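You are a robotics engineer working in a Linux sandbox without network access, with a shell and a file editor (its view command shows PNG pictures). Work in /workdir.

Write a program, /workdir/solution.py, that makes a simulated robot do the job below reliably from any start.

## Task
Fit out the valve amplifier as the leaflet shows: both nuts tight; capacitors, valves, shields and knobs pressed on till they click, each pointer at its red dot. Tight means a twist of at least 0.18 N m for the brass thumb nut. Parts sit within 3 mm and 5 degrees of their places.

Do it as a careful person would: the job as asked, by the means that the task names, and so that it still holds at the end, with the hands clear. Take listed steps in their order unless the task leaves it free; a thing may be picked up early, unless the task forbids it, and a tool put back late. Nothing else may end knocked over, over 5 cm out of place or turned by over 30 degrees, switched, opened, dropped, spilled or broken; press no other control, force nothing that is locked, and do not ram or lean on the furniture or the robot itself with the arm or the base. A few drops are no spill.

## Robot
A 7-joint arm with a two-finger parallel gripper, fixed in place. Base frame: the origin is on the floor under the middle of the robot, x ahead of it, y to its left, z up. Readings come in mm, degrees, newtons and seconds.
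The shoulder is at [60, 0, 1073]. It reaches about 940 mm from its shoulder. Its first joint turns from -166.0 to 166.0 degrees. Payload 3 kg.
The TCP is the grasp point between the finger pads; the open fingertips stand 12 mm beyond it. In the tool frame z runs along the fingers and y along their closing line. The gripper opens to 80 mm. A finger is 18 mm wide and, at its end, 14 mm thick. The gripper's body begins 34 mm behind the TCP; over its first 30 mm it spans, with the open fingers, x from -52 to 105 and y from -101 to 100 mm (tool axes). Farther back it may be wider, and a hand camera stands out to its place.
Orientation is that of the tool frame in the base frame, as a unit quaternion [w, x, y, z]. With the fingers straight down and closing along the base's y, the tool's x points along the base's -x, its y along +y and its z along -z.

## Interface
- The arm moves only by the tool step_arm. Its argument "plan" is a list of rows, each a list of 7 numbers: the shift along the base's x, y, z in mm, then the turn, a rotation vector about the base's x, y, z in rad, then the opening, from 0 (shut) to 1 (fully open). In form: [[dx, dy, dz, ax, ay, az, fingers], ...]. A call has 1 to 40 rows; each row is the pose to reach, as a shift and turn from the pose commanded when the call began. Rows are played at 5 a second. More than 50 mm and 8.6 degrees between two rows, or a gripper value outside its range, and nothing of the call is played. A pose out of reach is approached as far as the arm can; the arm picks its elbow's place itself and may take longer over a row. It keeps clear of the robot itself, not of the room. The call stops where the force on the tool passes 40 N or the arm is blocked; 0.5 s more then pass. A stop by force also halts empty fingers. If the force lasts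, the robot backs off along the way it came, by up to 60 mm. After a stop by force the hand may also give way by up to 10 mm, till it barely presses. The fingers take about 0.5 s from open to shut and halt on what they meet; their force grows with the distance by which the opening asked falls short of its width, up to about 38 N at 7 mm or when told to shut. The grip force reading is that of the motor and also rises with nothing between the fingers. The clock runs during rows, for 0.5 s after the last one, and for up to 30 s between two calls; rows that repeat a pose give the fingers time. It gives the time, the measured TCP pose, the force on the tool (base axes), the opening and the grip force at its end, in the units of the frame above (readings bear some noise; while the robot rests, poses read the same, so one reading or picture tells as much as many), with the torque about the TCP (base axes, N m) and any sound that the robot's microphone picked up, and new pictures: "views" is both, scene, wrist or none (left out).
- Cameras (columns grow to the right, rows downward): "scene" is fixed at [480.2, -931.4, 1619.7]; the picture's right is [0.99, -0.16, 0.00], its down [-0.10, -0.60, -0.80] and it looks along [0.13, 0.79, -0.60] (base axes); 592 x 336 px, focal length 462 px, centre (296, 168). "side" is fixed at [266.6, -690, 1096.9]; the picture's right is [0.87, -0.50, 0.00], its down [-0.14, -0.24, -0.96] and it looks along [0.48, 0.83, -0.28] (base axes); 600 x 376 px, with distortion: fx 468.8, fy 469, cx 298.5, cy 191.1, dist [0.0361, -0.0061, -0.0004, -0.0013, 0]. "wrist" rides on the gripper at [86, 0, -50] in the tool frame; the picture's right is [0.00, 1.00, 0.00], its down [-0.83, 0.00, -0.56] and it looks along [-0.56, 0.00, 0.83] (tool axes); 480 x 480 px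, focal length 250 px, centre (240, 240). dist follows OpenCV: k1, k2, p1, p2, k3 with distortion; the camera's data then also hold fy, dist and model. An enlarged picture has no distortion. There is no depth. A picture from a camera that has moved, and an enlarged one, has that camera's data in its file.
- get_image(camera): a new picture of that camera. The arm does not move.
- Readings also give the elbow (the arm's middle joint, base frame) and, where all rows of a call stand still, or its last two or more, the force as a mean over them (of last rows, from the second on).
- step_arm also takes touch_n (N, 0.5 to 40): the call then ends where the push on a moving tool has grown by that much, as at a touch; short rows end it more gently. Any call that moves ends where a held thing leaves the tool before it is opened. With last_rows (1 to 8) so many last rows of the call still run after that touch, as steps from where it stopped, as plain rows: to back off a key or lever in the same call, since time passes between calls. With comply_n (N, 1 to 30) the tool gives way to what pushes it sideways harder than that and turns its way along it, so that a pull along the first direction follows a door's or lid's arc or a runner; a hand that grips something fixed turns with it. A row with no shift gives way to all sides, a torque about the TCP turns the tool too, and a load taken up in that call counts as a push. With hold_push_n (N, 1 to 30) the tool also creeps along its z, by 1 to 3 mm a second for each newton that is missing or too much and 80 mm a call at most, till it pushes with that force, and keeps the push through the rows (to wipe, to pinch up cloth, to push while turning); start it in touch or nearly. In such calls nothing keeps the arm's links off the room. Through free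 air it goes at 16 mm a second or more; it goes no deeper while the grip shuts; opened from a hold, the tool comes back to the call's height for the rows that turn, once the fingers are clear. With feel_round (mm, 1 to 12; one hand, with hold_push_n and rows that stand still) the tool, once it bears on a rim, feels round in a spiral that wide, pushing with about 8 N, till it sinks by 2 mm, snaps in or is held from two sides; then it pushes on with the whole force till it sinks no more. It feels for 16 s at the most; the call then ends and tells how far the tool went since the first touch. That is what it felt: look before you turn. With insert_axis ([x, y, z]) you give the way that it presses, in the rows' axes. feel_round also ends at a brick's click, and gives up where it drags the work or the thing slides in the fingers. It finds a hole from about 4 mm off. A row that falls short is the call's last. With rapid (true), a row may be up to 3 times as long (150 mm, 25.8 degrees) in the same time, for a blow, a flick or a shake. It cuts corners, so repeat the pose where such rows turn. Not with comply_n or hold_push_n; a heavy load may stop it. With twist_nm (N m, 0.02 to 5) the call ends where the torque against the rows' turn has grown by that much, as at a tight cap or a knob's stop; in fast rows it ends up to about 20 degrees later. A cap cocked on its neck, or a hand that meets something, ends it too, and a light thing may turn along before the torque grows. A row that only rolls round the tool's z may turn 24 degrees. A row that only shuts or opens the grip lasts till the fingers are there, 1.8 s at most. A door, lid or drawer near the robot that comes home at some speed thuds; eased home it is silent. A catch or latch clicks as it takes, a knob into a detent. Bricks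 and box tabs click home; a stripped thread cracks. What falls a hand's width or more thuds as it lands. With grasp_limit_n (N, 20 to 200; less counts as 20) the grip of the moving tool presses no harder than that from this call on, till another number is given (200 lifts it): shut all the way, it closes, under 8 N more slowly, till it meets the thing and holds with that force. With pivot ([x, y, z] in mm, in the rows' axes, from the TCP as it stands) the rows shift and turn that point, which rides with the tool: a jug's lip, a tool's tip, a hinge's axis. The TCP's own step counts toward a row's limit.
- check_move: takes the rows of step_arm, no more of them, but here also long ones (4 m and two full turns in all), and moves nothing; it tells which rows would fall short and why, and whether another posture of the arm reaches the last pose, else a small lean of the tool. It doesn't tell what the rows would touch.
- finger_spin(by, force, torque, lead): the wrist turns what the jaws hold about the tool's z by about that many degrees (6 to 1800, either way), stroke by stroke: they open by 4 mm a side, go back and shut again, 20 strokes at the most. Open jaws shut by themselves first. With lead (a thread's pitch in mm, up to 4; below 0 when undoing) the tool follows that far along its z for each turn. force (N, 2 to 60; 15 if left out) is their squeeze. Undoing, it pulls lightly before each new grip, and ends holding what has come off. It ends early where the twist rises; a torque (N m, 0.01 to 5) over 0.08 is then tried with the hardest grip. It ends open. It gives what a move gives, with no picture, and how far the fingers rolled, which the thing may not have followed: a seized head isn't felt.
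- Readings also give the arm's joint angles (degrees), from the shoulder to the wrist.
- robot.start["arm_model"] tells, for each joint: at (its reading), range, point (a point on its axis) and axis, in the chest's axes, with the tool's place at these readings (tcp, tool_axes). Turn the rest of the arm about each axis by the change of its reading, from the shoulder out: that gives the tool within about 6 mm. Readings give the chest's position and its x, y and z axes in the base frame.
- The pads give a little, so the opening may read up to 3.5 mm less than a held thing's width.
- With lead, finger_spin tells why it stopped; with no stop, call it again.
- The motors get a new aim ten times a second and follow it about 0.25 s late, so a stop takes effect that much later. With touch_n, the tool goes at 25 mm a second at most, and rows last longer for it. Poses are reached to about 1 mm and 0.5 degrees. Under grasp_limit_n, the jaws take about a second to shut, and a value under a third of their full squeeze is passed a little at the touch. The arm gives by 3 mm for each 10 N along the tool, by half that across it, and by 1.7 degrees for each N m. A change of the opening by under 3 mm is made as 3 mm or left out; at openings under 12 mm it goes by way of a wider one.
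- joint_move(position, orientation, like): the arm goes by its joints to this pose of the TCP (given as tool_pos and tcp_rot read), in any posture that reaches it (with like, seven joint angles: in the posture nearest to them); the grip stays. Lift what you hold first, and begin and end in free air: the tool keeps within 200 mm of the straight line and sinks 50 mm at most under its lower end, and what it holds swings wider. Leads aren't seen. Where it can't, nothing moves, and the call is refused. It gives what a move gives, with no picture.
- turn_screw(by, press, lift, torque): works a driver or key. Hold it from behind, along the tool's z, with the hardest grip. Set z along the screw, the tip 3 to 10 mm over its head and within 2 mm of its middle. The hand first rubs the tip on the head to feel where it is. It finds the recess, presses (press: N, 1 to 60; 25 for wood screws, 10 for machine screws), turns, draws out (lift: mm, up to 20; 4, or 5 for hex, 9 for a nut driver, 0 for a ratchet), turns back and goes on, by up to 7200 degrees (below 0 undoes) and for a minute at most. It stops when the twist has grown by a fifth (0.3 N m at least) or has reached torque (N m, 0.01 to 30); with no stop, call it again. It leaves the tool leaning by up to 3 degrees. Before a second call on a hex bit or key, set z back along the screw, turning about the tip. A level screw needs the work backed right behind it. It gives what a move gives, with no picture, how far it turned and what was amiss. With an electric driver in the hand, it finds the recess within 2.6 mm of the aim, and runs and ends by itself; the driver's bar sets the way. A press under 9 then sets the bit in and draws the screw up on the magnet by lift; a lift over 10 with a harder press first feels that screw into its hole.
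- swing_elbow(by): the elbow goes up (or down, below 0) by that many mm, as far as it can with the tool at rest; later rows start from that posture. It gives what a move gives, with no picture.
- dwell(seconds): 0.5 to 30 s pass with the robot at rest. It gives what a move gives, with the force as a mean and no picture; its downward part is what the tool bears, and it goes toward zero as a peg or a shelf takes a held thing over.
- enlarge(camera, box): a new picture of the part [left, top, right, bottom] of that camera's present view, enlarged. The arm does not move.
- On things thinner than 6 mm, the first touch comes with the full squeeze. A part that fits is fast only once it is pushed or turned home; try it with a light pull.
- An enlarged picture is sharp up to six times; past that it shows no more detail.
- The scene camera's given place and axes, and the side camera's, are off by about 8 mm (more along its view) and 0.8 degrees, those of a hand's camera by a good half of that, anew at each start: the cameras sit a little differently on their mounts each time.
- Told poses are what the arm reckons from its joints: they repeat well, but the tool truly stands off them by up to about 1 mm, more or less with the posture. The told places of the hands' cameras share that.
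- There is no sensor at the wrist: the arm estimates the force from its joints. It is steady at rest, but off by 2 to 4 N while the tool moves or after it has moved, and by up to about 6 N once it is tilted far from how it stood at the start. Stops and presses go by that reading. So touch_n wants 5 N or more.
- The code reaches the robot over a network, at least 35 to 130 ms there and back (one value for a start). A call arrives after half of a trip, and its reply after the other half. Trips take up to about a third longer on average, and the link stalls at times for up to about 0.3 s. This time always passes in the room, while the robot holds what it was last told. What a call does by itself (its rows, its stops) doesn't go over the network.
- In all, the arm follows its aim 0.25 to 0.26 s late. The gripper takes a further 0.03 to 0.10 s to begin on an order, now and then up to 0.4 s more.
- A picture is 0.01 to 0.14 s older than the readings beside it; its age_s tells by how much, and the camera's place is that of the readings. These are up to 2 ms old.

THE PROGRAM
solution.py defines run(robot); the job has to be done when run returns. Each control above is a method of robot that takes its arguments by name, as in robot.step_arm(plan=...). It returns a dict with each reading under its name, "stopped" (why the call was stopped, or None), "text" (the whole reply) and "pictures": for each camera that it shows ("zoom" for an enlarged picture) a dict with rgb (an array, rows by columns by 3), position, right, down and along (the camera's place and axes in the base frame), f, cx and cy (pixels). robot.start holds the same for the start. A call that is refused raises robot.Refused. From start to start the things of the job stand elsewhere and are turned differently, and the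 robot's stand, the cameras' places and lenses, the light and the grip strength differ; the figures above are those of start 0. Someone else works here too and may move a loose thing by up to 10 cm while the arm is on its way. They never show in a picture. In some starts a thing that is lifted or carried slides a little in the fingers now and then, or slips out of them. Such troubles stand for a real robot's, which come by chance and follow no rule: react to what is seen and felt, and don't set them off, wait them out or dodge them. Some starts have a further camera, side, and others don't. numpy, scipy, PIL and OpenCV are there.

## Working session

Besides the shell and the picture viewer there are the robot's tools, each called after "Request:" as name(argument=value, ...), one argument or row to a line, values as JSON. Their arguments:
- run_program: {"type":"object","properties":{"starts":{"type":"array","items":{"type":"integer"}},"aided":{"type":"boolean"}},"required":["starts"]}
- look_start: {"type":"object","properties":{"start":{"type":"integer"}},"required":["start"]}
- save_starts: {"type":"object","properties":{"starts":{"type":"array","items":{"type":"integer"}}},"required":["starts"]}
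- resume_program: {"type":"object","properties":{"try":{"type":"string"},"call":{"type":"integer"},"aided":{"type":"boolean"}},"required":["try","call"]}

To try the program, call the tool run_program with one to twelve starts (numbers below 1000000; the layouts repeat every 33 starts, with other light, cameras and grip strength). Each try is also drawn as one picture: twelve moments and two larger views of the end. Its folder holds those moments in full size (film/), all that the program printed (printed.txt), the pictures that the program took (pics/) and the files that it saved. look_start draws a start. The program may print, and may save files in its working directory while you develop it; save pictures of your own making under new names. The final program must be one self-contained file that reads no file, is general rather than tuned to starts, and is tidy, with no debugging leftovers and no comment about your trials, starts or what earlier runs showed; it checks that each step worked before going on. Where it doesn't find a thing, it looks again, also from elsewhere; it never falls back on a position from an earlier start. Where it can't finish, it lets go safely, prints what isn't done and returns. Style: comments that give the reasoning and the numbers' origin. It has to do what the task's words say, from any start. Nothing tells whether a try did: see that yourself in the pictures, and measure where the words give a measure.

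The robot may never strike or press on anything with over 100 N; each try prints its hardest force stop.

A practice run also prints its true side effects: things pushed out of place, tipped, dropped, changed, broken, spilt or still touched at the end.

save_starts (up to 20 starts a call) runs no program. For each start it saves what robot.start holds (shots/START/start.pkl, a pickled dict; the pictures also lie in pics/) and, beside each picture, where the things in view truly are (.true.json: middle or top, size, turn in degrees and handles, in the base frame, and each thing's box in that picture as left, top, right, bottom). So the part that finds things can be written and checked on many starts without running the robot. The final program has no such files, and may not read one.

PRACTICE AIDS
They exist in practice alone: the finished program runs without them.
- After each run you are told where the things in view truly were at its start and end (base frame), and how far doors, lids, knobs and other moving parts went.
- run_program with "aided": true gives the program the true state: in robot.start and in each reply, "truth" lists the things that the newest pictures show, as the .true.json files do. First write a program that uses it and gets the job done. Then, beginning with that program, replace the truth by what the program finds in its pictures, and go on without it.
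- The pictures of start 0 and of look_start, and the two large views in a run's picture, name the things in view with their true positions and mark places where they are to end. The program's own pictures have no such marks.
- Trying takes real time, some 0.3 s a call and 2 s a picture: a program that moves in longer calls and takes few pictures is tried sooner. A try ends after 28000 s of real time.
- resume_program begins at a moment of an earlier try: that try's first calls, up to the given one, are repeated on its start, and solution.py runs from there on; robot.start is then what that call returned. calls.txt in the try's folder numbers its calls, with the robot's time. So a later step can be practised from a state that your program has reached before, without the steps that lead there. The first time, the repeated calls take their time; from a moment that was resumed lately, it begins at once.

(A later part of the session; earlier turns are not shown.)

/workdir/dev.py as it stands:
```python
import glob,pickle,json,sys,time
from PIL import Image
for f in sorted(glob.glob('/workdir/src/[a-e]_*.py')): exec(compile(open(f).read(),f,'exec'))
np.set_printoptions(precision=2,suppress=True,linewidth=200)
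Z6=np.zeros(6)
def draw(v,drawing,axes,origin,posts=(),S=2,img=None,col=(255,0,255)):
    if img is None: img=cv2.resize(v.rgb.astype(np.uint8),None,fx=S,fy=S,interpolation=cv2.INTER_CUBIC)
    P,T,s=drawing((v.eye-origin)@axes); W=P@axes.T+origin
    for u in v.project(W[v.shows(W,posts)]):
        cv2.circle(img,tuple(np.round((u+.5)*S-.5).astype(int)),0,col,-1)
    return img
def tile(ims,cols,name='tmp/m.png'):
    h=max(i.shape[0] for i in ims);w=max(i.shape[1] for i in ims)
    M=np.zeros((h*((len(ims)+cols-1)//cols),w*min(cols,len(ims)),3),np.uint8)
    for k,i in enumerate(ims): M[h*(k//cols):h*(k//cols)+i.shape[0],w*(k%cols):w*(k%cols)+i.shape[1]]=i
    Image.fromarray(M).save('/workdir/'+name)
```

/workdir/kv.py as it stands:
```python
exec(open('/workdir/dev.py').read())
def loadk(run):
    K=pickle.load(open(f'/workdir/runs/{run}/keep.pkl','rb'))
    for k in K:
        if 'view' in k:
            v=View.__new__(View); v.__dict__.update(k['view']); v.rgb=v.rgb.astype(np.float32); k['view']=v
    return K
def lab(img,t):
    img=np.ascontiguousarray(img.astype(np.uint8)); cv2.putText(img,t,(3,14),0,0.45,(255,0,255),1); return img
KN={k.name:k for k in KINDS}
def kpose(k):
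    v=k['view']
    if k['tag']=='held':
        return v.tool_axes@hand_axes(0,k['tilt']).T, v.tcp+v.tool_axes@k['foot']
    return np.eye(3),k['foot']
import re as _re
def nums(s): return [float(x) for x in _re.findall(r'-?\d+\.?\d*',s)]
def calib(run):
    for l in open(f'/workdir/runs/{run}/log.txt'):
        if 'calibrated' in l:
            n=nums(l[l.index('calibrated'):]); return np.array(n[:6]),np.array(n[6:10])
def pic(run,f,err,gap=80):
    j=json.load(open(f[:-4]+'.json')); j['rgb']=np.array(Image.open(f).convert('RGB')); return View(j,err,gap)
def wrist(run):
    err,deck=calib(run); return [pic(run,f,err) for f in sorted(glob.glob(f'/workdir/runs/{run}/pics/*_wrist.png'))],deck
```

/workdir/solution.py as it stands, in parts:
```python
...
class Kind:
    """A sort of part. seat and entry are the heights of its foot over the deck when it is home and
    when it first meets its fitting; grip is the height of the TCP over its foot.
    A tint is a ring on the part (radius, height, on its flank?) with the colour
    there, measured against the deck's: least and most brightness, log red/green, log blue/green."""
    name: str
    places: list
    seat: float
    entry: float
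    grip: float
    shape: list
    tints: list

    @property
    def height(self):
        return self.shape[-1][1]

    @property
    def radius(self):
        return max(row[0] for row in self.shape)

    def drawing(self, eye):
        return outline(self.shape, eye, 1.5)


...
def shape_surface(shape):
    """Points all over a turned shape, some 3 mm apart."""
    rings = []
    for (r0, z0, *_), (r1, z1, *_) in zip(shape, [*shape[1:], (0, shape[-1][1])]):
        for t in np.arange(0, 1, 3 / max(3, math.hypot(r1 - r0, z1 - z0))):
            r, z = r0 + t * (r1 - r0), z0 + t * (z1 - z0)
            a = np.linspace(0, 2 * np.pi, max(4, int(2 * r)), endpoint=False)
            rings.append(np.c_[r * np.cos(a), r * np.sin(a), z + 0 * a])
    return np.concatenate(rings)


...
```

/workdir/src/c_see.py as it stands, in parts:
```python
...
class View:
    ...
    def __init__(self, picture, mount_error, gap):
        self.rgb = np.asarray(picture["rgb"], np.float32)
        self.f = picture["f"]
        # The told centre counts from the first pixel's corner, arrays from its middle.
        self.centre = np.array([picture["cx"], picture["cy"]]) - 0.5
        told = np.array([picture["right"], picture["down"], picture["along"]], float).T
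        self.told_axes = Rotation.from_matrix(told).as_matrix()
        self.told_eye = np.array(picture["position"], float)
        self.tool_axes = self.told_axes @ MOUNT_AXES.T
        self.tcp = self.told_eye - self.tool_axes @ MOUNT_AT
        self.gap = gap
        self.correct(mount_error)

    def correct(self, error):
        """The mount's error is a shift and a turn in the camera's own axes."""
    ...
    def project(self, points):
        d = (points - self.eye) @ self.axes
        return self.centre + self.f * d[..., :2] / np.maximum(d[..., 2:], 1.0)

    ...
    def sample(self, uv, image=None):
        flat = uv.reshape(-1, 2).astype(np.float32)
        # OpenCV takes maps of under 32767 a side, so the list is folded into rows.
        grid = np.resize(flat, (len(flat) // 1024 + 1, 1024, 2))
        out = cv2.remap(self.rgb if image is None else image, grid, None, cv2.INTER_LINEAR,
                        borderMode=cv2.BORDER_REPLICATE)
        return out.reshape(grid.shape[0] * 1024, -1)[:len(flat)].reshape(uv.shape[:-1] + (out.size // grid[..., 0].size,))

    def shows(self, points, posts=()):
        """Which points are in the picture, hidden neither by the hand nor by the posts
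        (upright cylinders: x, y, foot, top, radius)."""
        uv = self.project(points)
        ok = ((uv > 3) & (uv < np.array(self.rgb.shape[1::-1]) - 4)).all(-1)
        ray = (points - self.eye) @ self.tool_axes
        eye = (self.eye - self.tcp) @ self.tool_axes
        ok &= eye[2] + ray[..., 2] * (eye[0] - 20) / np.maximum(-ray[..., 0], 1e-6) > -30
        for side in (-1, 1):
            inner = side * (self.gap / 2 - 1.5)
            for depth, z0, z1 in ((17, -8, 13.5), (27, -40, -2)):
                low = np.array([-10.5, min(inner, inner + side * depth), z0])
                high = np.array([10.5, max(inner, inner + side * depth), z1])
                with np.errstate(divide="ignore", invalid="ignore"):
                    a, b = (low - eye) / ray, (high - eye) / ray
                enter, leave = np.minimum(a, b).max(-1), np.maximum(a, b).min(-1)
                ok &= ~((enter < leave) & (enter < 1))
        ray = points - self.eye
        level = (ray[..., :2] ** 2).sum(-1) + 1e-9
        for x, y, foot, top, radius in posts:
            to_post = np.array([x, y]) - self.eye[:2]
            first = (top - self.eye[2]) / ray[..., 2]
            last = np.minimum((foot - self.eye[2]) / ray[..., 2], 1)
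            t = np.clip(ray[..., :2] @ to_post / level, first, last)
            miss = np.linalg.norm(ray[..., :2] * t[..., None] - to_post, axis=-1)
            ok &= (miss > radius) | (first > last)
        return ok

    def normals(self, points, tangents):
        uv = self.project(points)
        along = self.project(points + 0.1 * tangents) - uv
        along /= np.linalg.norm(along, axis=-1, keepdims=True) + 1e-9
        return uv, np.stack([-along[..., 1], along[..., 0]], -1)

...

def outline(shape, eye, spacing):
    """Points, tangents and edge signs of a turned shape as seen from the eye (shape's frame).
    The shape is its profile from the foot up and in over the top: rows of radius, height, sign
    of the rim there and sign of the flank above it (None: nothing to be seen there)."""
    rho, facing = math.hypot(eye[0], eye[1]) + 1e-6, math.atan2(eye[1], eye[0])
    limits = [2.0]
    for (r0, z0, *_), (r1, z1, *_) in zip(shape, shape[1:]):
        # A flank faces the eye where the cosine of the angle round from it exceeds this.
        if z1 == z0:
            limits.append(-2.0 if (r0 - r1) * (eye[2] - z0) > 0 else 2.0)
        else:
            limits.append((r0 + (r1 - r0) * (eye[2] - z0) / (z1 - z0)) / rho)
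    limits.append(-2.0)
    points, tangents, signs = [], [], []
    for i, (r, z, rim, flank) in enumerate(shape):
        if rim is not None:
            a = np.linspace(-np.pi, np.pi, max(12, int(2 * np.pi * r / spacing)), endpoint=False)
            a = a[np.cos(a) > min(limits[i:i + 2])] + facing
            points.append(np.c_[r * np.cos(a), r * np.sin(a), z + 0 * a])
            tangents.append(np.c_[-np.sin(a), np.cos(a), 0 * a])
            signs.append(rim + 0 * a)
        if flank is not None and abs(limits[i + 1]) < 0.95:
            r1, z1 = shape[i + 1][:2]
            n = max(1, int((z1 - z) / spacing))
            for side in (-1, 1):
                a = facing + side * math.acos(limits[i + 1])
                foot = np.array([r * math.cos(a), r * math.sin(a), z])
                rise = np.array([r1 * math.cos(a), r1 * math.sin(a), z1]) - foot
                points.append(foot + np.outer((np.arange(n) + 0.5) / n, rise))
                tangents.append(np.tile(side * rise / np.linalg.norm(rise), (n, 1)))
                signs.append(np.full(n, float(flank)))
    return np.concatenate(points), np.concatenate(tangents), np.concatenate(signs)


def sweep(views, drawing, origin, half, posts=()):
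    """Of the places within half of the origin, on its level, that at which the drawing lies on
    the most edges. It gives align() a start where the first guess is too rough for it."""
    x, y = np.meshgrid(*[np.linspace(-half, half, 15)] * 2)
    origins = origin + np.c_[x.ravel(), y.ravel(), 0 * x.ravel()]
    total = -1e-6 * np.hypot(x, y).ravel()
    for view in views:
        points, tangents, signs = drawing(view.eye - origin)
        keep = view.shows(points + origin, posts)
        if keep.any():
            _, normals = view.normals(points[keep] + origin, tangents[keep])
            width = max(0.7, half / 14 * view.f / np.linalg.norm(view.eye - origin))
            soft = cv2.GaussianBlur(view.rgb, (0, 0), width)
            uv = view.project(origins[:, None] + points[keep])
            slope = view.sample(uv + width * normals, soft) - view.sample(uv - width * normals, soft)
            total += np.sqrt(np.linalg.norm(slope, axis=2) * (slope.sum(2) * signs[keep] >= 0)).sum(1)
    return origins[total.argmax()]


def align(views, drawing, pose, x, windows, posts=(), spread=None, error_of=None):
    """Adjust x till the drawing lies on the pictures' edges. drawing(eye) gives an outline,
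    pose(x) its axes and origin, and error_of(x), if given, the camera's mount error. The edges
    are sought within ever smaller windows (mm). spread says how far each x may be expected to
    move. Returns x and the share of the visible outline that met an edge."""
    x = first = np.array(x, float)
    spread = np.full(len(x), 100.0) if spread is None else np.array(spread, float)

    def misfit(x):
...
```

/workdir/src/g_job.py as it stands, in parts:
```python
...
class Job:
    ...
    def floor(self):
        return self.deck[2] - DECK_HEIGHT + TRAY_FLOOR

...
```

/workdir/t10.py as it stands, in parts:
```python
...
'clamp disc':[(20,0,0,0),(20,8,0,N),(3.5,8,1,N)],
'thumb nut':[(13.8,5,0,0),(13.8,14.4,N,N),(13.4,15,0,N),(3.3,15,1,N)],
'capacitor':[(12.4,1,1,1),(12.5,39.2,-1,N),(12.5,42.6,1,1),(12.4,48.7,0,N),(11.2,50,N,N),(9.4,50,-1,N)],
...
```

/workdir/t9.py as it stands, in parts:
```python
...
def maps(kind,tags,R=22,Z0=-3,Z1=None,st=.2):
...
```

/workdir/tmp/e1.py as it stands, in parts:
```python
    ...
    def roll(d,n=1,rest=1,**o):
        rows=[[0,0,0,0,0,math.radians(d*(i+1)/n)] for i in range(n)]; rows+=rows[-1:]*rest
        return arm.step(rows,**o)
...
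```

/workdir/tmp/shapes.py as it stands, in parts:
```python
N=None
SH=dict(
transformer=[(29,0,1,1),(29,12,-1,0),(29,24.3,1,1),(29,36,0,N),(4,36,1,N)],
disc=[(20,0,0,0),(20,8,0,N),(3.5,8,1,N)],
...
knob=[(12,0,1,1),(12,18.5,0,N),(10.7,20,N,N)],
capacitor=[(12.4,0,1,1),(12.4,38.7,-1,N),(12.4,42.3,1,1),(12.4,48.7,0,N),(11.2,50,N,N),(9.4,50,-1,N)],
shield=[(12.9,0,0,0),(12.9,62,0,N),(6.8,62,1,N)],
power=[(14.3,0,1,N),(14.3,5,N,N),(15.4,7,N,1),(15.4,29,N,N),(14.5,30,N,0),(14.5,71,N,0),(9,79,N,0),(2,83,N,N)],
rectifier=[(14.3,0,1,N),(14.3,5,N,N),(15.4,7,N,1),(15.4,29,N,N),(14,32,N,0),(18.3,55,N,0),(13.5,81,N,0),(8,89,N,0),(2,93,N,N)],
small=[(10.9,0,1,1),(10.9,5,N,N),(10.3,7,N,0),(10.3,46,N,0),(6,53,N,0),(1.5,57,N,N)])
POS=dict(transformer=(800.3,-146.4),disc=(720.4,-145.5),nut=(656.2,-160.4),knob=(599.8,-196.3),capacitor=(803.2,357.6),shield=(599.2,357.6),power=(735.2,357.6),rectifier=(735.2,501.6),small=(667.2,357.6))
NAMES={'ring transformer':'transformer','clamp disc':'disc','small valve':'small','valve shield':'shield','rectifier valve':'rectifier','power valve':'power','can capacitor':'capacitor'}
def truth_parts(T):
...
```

```bash
cd /workdir && grep -h pinched runs/*/log.txt | head -3; cat tmp/shapes.py | head -30 | cut -c1-220
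cat > src/a_geom.py <<'E'
"""Fits out the valve amplifier in the leaflet's order.

All seeing is done with the hand camera: its mount is calibrated on the chassis, and every part is
found by laying its drawn outline onto the edges in the pictures. Each part is then taken, carried
over its fitting, looked at in the fingers, put on, and looked at again in its seat. A part that has
slipped, been moved or fallen over is sought anew and, if need be, stood up before it is fitted.

Lengths are in mm, angles in degrees, forces in N.
"""
import itertools
import math
import re
from dataclasses import dataclass, field

import cv2
import numpy as np
from scipy import ndimage
from scipy.optimize import least_squares
from scipy.spatial.transform import Rotation

# ---------------------------------------------------------------------------------------------
# Geometry
# ---------------------------------------------------------------------------------------------

UP = np.array([0.0, 0.0, 1.0])
FLAT = np.array([1.0, 1.0, 0.0])
FINGERS_DOWN = np.diag([-1.0, 1.0, -1.0])


def turn(rotvec):
    return Rotation.from_rotvec(rotvec, degrees=True).as_matrix()


def rot_z(angle):
    c, s = math.cos(math.radians(angle)), math.sin(math.radians(angle))
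    return np.array([[c, -s, 0], [s, c, 0], [0, 0, 1]])


def wrap(angle):
    return (angle + 180) % 360 - 180


def bearing(v):
    return math.degrees(math.atan2(v[1], v[0]))


def apart(a, b):
    """The distance between places, seen from above."""
    return np.linalg.norm((a - b)[..., :2], axis=-1)


def direction(heading, lean):
    """The direction that leans so far from the upright, toward that heading."""
    return rot_z(heading) @ turn([0, lean, 0]) @ UP


def axes_along(axis):
    """Axes whose z is this direction."""
    return rot_z(bearing(axis)) @ turn([0, math.degrees(math.atan2(math.hypot(*axis[:2]), axis[2])), 0])


def hand_axes(yaw, tilt=0.0):
    """Tool axes. At yaw 0 the camera is on the robot's side of the fingers. The tilt is about
    the closing line, so the pads stay upright; above 0 it raises the camera."""
    return rot_z(yaw) @ turn([0, tilt, 0]) @ FINGERS_DOWN


def grid(middle, half, step):
    """A level square of places round the middle, as rows by columns by 3."""
    span = np.arange(-(half // step), half // step + 1) * step
    x, y = np.meshgrid(span, span, indexing="ij")
    return middle + np.dstack([x, y, 0 * x])


def crosses_box(eye, rays, low, high):
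    """Which of the rays pass through the box between the eye and their ends."""
    with np.errstate(divide="ignore", invalid="ignore"):
        a, b = (low - eye) / rays, (high - eye) / rays
    enter, leave = np.minimum(a, b).max(-1), np.maximum(a, b).min(-1)
    return (enter < leave) & (enter < 1)
E
cat > src/b_model.py <<'E'


# ---------------------------------------------------------------------------------------------
# The things, as measured in enlarged pictures. A shape is a turned profile, see outline(); an
# edge sign of 1 says brighter outside, -1 brighter inside, 0 either.
# ---------------------------------------------------------------------------------------------

# The chassis' frame: origin in the middle of the deck, x from the knobs to the transformers.
DECK_HALF = (100, 160)
CHEEK = 12
DECK_HEIGHT = 52
BOLTS = [(60, -115), (60, 115)]
CLIPS = [(62, -30), (62, 30)]
BLACK_SOCKETS = [(-4, -75), (-4, 0)]
BROWN_SOCKET = [(-4, 75)]
SMALL_SOCKETS = [(-66, 19), (-66, 72), (-66, 125)]
SHAFTS = [(-66, -131), (-66, -83), (-66, -35)]
RED_DOTS = [(x + 18.4, y) for x, y in SHAFTS]
DECK_MARKS = [
    (BOLTS, [(29.6, 0.25, 1, None)]),
    (BLACK_SOCKETS + BROWN_SOCKET, [(16.5, 0, 1, 1), (16.5, 10, 1, None), (9.7, 10, 1, None)]),
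    (SMALL_SOCKETS, [(11.1, 0, 0, 0), (11.1, 8, 0, None), (6.2, 8, 1, None)]),
    (RED_DOTS, [(2.1, 0.3, 1, None)]),
]
# What stands proud of the deck: places, radius, height.
FITTINGS = [(BOLTS, 3, 57), (CLIPS, 15, 12), (BLACK_SOCKETS + BROWN_SOCKET, 16.5, 10),
            (SMALL_SOCKETS, 11, 8), (SHAFTS, 3, 17)]

# The two wooden trays; a tray's frame has its origin in the middle of its floor.
TRAY_HALF = (145, 115)
TRAY_FLOOR = 5
RIM_WIDTH = 6
RIM_HEIGHT = 7
# The rings in which the valves stand in their tray.
RINGS = [([(34, y) for y in (-72, 0, 72)], 14.3, 5), ([(-34, y) for y in (-72, 0, 72)], 10.9, 5)]

# A colour is measured against the deck's: least and most brightness, log red/green, log blue/green.
WOOD = (0.45, 1.0, 0.13, -0.23)
STEEL = (0.5, 1.5, -0.01, 0.08)
DOME = (0.45, 0.8, -0.01, 0.03)
ANODE = (0.3, 0.6, -0.02, 0.07)
HOLE = (0.0, 0.3, None, None)
BRASS = (0.28, 1.0, 0.24, -0.77)
RED = (0.25, 0.7, 0.9, 0.0)
ORANGE = (0.2, 0.45, 0.55, -0.6)
LAMINATE = (0.15, 0.75, 0.01, 0.07)


@dataclass(eq=False)
class Kind:
    """A sort of part. seat and entry are the heights of its foot over the deck when it is home and
    when it first meets its fitting, grip is the TCP's height over its foot when it is fitted, and
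    waists are heights at which it can be gripped when it lies. A tint is a ring on the part
    (radius, height, on its flank?) with the colour there; there are those that show when the part
    stands, when it lies and, unless it cannot or is alike both ways, when it stands on its head."""
    name: str
    places: list
    seat: float
    entry: float
    grip: float
    waists: tuple
    shape: list
    standing: list
    lying: list
    headlong: list = None

    def __post_init__(self):
        self.height = self.shape[-1][1]
        self.radius = max(row[0] for row in self.shape)
        self.surface = shape_surface(self.shape)

    def drawing(self, eye, spacing=1.5):
        return outline(self.shape, eye, spacing)

    def tints(self, axis):
        return self.lying if abs(axis[2]) < 0.7 else self.standing if axis[2] > 0 else self.headlong or self.standing


def shape_surface(shape):
    """Points all over a turned shape, some 3 mm apart."""
    profile = [(0, shape[0][1]), *[row[:2] for row in shape], (0, shape[-1][1])]
    rings = []
    for (r0, z0), (r1, z1) in zip(profile, profile[1:]):
        for t in np.arange(0, 1, 3 / max(3, math.hypot(r1 - r0, z1 - z0))):
            r, z = r0 + t * (r1 - r0), z0 + t * (z1 - z0)
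            a = np.linspace(0, 2 * np.pi, max(4, int(2 * r)), endpoint=False)
            rings.append(np.c_[r * np.cos(a), r * np.sin(a), z + 0 * a])
    return np.concatenate(rings)


TRANSFORMER = Kind(
    "transformer", BOLTS, 0, 57, 28, (18, 26),
    [(4.05, 0, 0, None), (28.9, 0, 1, 1), (29.15, 11.9, -1, 0), (29.2, 24.2, 1, 1), (29, 36.1, 0, None),
     (4.05, 36.1, 1, None)],
    [(29, 18, True, ORANGE), (12, 36, False, LAMINATE), (24, 36, False, LAMINATE)],
    [(29, 6, True, LAMINATE), (29, 18, True, ORANGE), (29, 30, True, LAMINATE)])
DISC = Kind(
    "clamp disc", BOLTS, 36, 57, 13.5, (4,),
    [(3.55, 0, 0, None), (19.9, 0, 0, 0), (19.95, 8, 0, None), (3.55, 8, 1, None)],
    [(9, 8, False, STEEL), (16, 8, False, STEEL), (0, 8, False, HOLE)],
    [(20, 4, True, STEEL)])
NUT = Kind(
    "thumb nut", BOLTS, 44, 57, 15, (10,),
    [(3.3, 0, 0, None), (7.5, 0, 0, 0), (7.5, 5.1, 0, None), (13.8, 5.1, 0, 0), (14, 14.3, None, None),
     (13.55, 15, 0, None), (3.3, 15, 1, None)],
    [(9, 15, False, BRASS), (0, 15, False, HOLE)],
    [(14, 10, True, BRASS)],
    [(11, 5, False, BRASS), (0, 0, False, HOLE)])
CAPACITOR = Kind(
    "capacitor", CLIPS, 0.5, 12, 46, (40, 30, 20, 10),
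    [(11.5, 0, None, None), (12.3, 0.9, 1, 1), (12.45, 39.55, -1, None), (12.45, 42.75, 1, 1),
     (12.45, 48.75, 0, None), (11.2, 50, None, None), (9.45, 50, -1, None)],
    [(12.4, 24, True, (0.2, 0.55, -0.12, 0.4)), (5, 50, False, STEEL)],
    [(12.4, z, True, (0.3, 0.7, -0.45, 0.6)) for z in (6, 20, 34)],
    [(5, 0, False, (0.2, 0.7, -0.45, 0.6))])
POWER_VALVE = Kind(
    "power valve", BLACK_SOCKETS, 1.5, 10, 62, (62, 50, 20),
    [(9.6, 0, None, None), (9.6, 8.8, None, None), (15.1, 8.8, 1, 1), (15.2, 29.5, -1, None),
     (14.5, 30, None, 0), (14.5, 70.1, None, 0), (8.6, 78.6, None, 0), (1.8, 82.7, None, None)],
    [(15.4, 15, True, (0.1, 0.38, 0.12, -0.15)), (7, 79, False, DOME)],
    [(15.2, 13, True, (0.1, 0.45, 0.0, 0.05)), (15.2, 25, True, (0.1, 0.45, 0.0, 0.05)), (8, 44, True, ANODE),
     (8, 60, True, ANODE)])
RECTIFIER = Kind(
    "rectifier", BROWN_SOCKET, 1.5, 10, 61, (58, 20),
    [(9.6, 0, None, None), (9.6, 8.5, None, None), (14.95, 8.5, 1, 1), (15.1, 28.6, -1, None),
     (13.9, 32.1, None, 0), (17.8, 53.4, None, 0), (13.5, 80.5, None, 0), (7.85, 89, None, 0),
     (2.1, 93.1, None, None)],
    [(15.4, 18, True, (0.2, 0.45, 0.42, -0.38)), (7, 89, False, DOME)],
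    [(15, 13, True, (0.2, 0.55, 0.55, -0.35)), (15, 25, True, (0.2, 0.55, 0.55, -0.35)), (8, 46, True, ANODE),
     (8, 66, True, ANODE)])
SMALL_VALVE = Kind(
    "small valve", SMALL_SOCKETS, 1.5, 8, 40, (38, 28, 18),
    [(6, 0, None, None), (6, 8.06, None, None), (10.26, 8.06, 0, 0), (10.3, 44.3, None, 0), (6.1, 52.7, None, 0),
     (1.5, 57, None, None)],
    [(9.5, 3.5, True, (0.1, 0.55, None, None)), (5, 53, False, DOME)],
    [(6, z, True, ANODE) for z in (18, 28, 38)])
SHIELD = Kind(
    "shield", SMALL_SOCKETS, 0, 58.5, 55, (52, 40, 25),
    [(11.6, 0, 0, None), (12.9, 0, 0, 0), (12.9, 10.5, 0, 0), (12.9, 62, 0, None), (6.9, 62, 1, None)],
    [(10, 62, False, STEEL), (3, 62, False, HOLE)],
    [(12.9, z, True, STEEL) for z in (6, 22, 40, 56)],
    [(3, 0, False, (0.0, 0.6, None, None))])
KNOB = Kind(
    "knob", SHAFTS, 3.5, 17, 20, (12,),
    [(3.2, 0, 0, None), (11.9, 0, 1, 1), (11.9, 13.1, 1, None), (11.9, 14.3, -1, 1), (11.95, 18.5, 0, None),
     (10.5, 20, 0, None)],
    [(7.5, 20, False, RED)],
    [(11.9, 4, True, RED), (11.9, 10, True, RED), (11.9, 17, True, RED)],
    [(7.5, 0, False, RED), (0, 0, False, (0.0, 0.3, None, None))])
# In the leaflet's order.
KINDS = [TRANSFORMER, DISC, NUT, CAPACITOR, POWER_VALVE, RECTIFIER, SMALL_VALVE, SHIELD, KNOB]


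@dataclass(eq=False)
class Part:
    """A part and its pose. One that was found again after a mishap is in doubt till it has been
    seen from close by."""
    kind: Kind
    foot: np.ndarray
    axis: np.ndarray = field(default_factory=UP.copy)
    in_doubt: bool = False

    def at(self, height):
        return self.foot + height * self.axis

    @property
    def middle(self):
        return self.at(self.kind.height / 2)

    @property
    def lean(self):
        return math.degrees(math.acos(np.clip(self.axis[2], -1, 1)))

    def reversed(self):
        return Part(self.kind, self.at(self.kind.height), -self.axis, self.in_doubt)

    def surface(self):
        return self.kind.surface @ axes_along(self.axis).T + self.foot

    def contains(self, points, margin=0.0):
        along = (points - self.middle) @ self.axis
        across = np.linalg.norm(points - self.middle - along[..., None] * self.axis, axis=-1)
        return (abs(along) < self.kind.height / 2 + margin) & (across < self.kind.radius + margin)

    def hides(self, eye, points):
        axes = axes_along(self.axis)
        rays, eye = (points - eye) @ axes, (eye - self.foot) @ axes
        with np.errstate(divide="ignore", invalid="ignore"):
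            a, b = -eye[2] / rays[..., 2], (self.kind.height - eye[2]) / rays[..., 2]
            first, last = np.minimum(a, b), np.minimum(np.maximum(a, b), 1)
            nearest = np.clip(-(rays[..., :2] @ eye[:2]) / (rays[..., :2] ** 2).sum(-1), first, last)
        return (first < last) & (apart(rays * nearest[..., None], -eye) < self.kind.radius + 1)


class Slab:
    """The chassis or a tray: its pose (x, y and z of the middle of the face on which things stand,
    and its yaw), that face's half sizes, and points all over what else is in the hand's way."""

    def __init__(self, pose, half, depth, points):
        self.pose, self.half, self.depth, self.points = np.array(pose, float), np.array(half), depth, points

    def at(self, place, z=0.0):
        return self.pose[:3] + rot_z(self.pose[3]) @ [*place, z]

    def local(self, points):
        return (points - self.pose[:3]) @ rot_z(self.pose[3])

    def covers(self, points, margin=0.0):
        return (abs(self.local(points)[..., :2]) < self.half + margin).all(-1)

    def surface(self):
        return self.points @ rot_z(self.pose[3]).T + self.pose[:3]

    def hides(self, eye, points):
        eye = self.local(eye)
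        return crosses_box(eye, self.local(points) - eye, np.r_[-self.half, -self.depth], np.r_[self.half, -2])


def frame(half, z, spacing=3.0):
    """Points round a level rectangle, with their tangents."""
    corners = np.array([(half[0] * sx, half[1] * sy, z) for sx, sy in ((1, -1), (1, 1), (-1, 1), (-1, -1))])
    points, tangents = [], []
    for a, b in zip(corners, np.roll(corners, -1, 0)):
        length = np.linalg.norm(b - a)
        points.append(np.linspace(a, b, int(length / spacing), endpoint=False))
        tangents.append(np.tile((b - a) / length, (len(points[-1]), 1)))
    return np.concatenate(points), np.concatenate(tangents)


def posts_surface(posts):
    return [shape_surface([(radius, 0), (radius, height)]) + [*place, 0]
            for places, radius, height in posts for place in places]


def make_chassis(pose):
    """The cheeks at the deck's two ends stand 3 mm proud of it."""
    half = (DECK_HALF[0], DECK_HALF[1] + CHEEK)
    walls = [frame(half, z, 5)[0] for z in range(0, -DECK_HEIGHT, -6)]
    cheeks = [frame((half[0], CHEEK / 2), 3)[0] + [0, side * (half[1] - CHEEK / 2), 0] for side in (-1, 1)]
    return Slab(pose, half, DECK_HEIGHT, np.concatenate(walls + cheeks + posts_surface(FITTINGS)))


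def make_tray(pose, rings=()):
    rim = [frame(np.subtract(TRAY_HALF, inward), z)[0] for inward in (0, RIM_WIDTH) for z in (2, RIM_HEIGHT)]
    return Slab(pose, TRAY_HALF, TRAY_FLOOR, np.concatenate(rim + posts_surface(rings)))
E
python3 - <<'E'
import re
s=open('/workdir/old/src1/c_see.py').read()
a=s.index('    def shows('); b=s.index('    def normals(')
s=s[:a]+'''    def shows(self, points, others=()):
        """Which points are in the picture, hidden neither by the hand nor by the other things."""
        uv = self.project(points)
        ok = ((uv > 3) & (uv < np.array(self.rgb.shape[1::-1]) - 4)).all(-1)
        rays = (points - self.eye) @ self.tool_axes
        eye = (self.eye - self.tcp) @ self.tool_axes
        # The hand's body ends 20 mm to the camera's side of the TCP and 30 mm behind it.
        ok &= eye[2] + rays[..., 2] * (eye[0] - 20) / np.maximum(-rays[..., 0], 1e-6) > -30
        for side in (-1, 1):
            inner = side * (self.gap / 2 - 1.5)
            for depth, z0, z1 in ((17, -8, 13.5), (27, -40, -2)):
                y0, y1 = sorted((inner, inner + side * depth))
                ok &= ~crosses_box(eye, rays, np.array([-10.5, y0, z0]), np.array([10.5, y1, z1]))
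        for other in others:
            ok[ok] = ~other.hides(self.eye, points[ok])
        return ok

'''+s[b:]
a=s.index('def outline('); b=s.index('def align(')
s=s[:a]+'''def outline(shape, eye, spacing):
    """Points, tangents and edge signs of a turned shape as seen from the eye (shape's frame).
    The shape is its profile out over the foot, up, and in over the top: rows of radius, height,
    sign of the rim there and sign of the flank after it (None: nothing to be seen there)."""
    rho, facing = math.hypot(eye[0], eye[1]) + 1e-6, math.atan2(eye[1], eye[0])
    profile = [(0, shape[0][1]), *[row[:2] for row in shape], (0, shape[-1][1])]
    limits = []
    for (r0, z0), (r1, z1) in zip(profile, profile[1:]):
        # A flank faces the eye where the cosine of the angle round from it exceeds this.
        if z1 == z0:
            limits.append(-2.0 if (r0 - r1) * (eye[2] - z0) > 0 else 2.0)
        else:
            limits.append((r0 + (r1 - r0) * (eye[2] - z0) / (z1 - z0)) / rho)
    points, tangents, signs = [], [], []
    for i, (r, z, rim, flank) in enumerate(shape):
        if rim is not None:
            a = np.linspace(-np.pi, np.pi, max(8, int(2 * np.pi * r / spacing)), endpoint=False)
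            a = a[np.cos(a) > min(limits[i:i + 2])] + facing
            points.append(np.c_[r * np.cos(a), r * np.sin(a), z + 0 * a])
            tangents.append(np.c_[-np.sin(a), np.cos(a), 0 * a])
            # The signs of the end faces' rims hold for a look from above only.
            signs.append(rim * (eye[2] > shape[-1][1] or 2 < z < shape[-1][1] - 2) + 0 * a)
        if flank is not None and abs(limits[i + 1]) < 0.95:
            r1, z1 = shape[i + 1][:2]
            n = max(1, int((z1 - z) / spacing))
            for side in (-1, 1):
                a = facing + side * math.acos(limits[i + 1])
                foot = np.array([r * math.cos(a), r * math.sin(a), z])
                rise = np.array([r1 * math.cos(a), r1 * math.sin(a), z1]) - foot
                points.append(foot + np.outer((np.arange(n) + 0.5) / n, rise))
                tangents.append(np.tile(side * rise / np.linalg.norm(rise), (n, 1)))
                signs.append(np.full(n, float(flank)))
    points, tangents, signs = np.concatenate(points), np.concatenate(tangents), np.concatenate(signs)
    # A wider piece of the shape may hide a narrower one.
    to_eye = (eye - points) / np.linalg.norm(eye - points, axis=1, keepdims=True)
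    way = points[:, None] + to_eye[:, None] * np.array([2, 4, 7, 11, 16])[:, None]
    radii, heights = np.transpose(profile)
    seen = (np.hypot(way[..., 0], way[..., 1]) > np.interp(way[..., 2], heights, radii) - 0.7).all(1)
    return points[seen], tangents[seen], signs[seen]


def edge_match(views, drawing, axes, origins, blur, others=()):
    """How well the drawing lies on edges, give or take the blur, with its origin at each of these
    places; they have to lie close together. It gives align() a start where a guess is too rough."""
    middle = origins.mean(0)
    total, count = np.zeros(len(origins)), 1e-6
    for view in views:
        points, tangents, signs = drawing((view.eye - middle) @ axes)
        points, tangents = points @ axes.T, tangents @ axes.T
        keep = view.shows(points + middle, others)
        if keep.any():
            _, normals = view.normals(points[keep] + middle, tangents[keep])
            width = round(max(0.7, blur * view.f / np.linalg.norm(view.eye - middle)), 1)
            soft = view.derived(width, lambda: cv2.GaussianBlur(view.rgb, (0, 0), width))
            uv = view.project(origins[:, None] + points[keep])
            slope = view.sample(uv + width * normals, soft) - view.sample(uv - width * normals, soft)
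            total += np.sqrt(np.linalg.norm(slope, axis=2) * (slope.sum(2) * signs[keep] >= 0)).sum(1)
            count += keep.sum()
    return total / count


'''+s[b:]
s=s.replace('posts=()','others=()').replace(', posts)',', others)')
s=s.replace('''        self.correct(mount_error)

    def correct''','''        self.maps = {}
        self.correct(mount_error)

    def derived(self, key, make):
        """A picture made from this one, made only once."""
        if key not in self.maps:
            self.maps[key] = make()
        return self.maps[key]

    def correct''')
s=s.replace('''        grid = np.resize(flat, (len(flat) // 1024 + 1, 1024, 2))
        out = cv2.remap(self.rgb if image is None else image, grid, None, cv2.INTER_LINEAR,
                        borderMode=cv2.BORDER_REPLICATE)
        return out.reshape(grid.shape[0] * 1024, -1)[:len(flat)].reshape(uv.shape[:-1] + (out.size // grid[..., 0].size,))
''','''        folded = np.resize(flat, (len(flat) // 1024 + 1, 1024, 2))
        out = cv2.remap(self.rgb if image is None else image, folded, None, cv2.INTER_LINEAR,
                        borderMode=cv2.BORDER_REPLICATE).reshape(folded.size // 2, -1)
        return out[:len(flat)].reshape(uv.shape[:-1] + out.shape[1:])
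''')
open('/workdir/src/c_see.py','w').write(s)
E
sed -i "s/v=View.__new__(View); v.__dict__.update(k\['view'\]);/v=View.__new__(View); v.__dict__.update(k['view']); v.maps={};/" kv.py
```

```text
 138    781 pinched 4.60
 216    939 pinched 4.60
 162    598 pinched 4.80
N=None
SH=dict(
transformer=[(29,0,1,1),(29,12,-1,0),(29,24.3,1,1),(29,36,0,N),(4,36,1,N)],
disc=[(20,0,0,0),(20,8,0,N),(3.5,8,1,N)],
nut=[(13.9,5,0,0),(13.9,15,0,N),(3.2,15,1,N)],
knob=[(12,0,1,1),(12,18.5,0,N),(10.7,20,N,N)],
capacitor=[(12.4,0,1,1),(12.4,38.7,-1,N),(12.4,42.3,1,1),(12.4,48.7,0,N),(11.2,50,N,N),(9.4,50,-1,N)],
shield=[(12.9,0,0,0),(12.9,62,0,N),(6.8,62,1,N)],
power=[(14.3,0,1,N),(14.3,5,N,N),(15.4,7,N,1),(15.4,29,N,N),(14.5,30,N,0),(14.5,71,N,0),(9,79,N,0),(2,83,N,N)],
rectifier=[(14.3,0,1,N),(14.3,5,N,N),(15.4,7,N,1),(15.4,29,N,N),(14,32,N,0),(18.3,55,N,0),(13.5,81,N,0),(8,89,N,0),(2,93,N,N)],
small=[(10.9,0,1,1),(10.9,5,N,N),(10.3,7,N,0),(10.3,46,N,0),(6,53,N,0),(1.5,57,N,N)])
POS=dict(transformer=(800.3,-146.4),disc=(720.4,-145.5),nut=(656.2,-160.4),knob=(599.8,-196.3),capacitor=(803.2,357.6),shield=(599.2,357.6),power=(735.2,357.6),rectifier=(735.2,501.6),small=(667.2,357.6))
NAMES={'ring transformer':'transformer','clamp disc':'disc','small valve':'small','valve shield':'shield','rectifier valve':'rectifier','power valve':'power','can capacitor':'capacitor'}
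def truth_parts(T):
    out=[];seen=set()
    for t in T:
        k=(t['name'],tuple(t['centre']))
        if t['name'] in NAMES and k not in seen: seen.add(k); out.append((NAMES[t['name']],np.array(t['centre'][:2])))
    tr=[p for k,p in out if k=='transformer']; di=[p for k,p in out if k=='disc']
    c=np.mean(tr,0); e=(tr[0]-tr[1])/104*np.sign(tr[0][1]-tr[1][1]); a=(c-np.mean(di,0))/80; a=(a+[e[1],-e[0]]); a/=np.linalg.norm(a); e=np.array([-a[1],a[0]])
    out+=[('nut',c-144*a+s*36*e) for s in(-1,1)]+[('knob',c-200*a+s*72*e) for s in(-1,0,1)]
    return out
def load(s):
    res=pickle.load(open('/workdir/tmp/cal.pkl','rb'))
    d=pickle.load(open(f'/workdir/runs/013_start{s}/data.pkl','rb'))
    return [View(v['pic'],res[s][4:],80) for v in d['views']],res[s][:4],truth_parts(d['truth'])
STARTS=(34,37,38,39,40,41,43,44,45)
```

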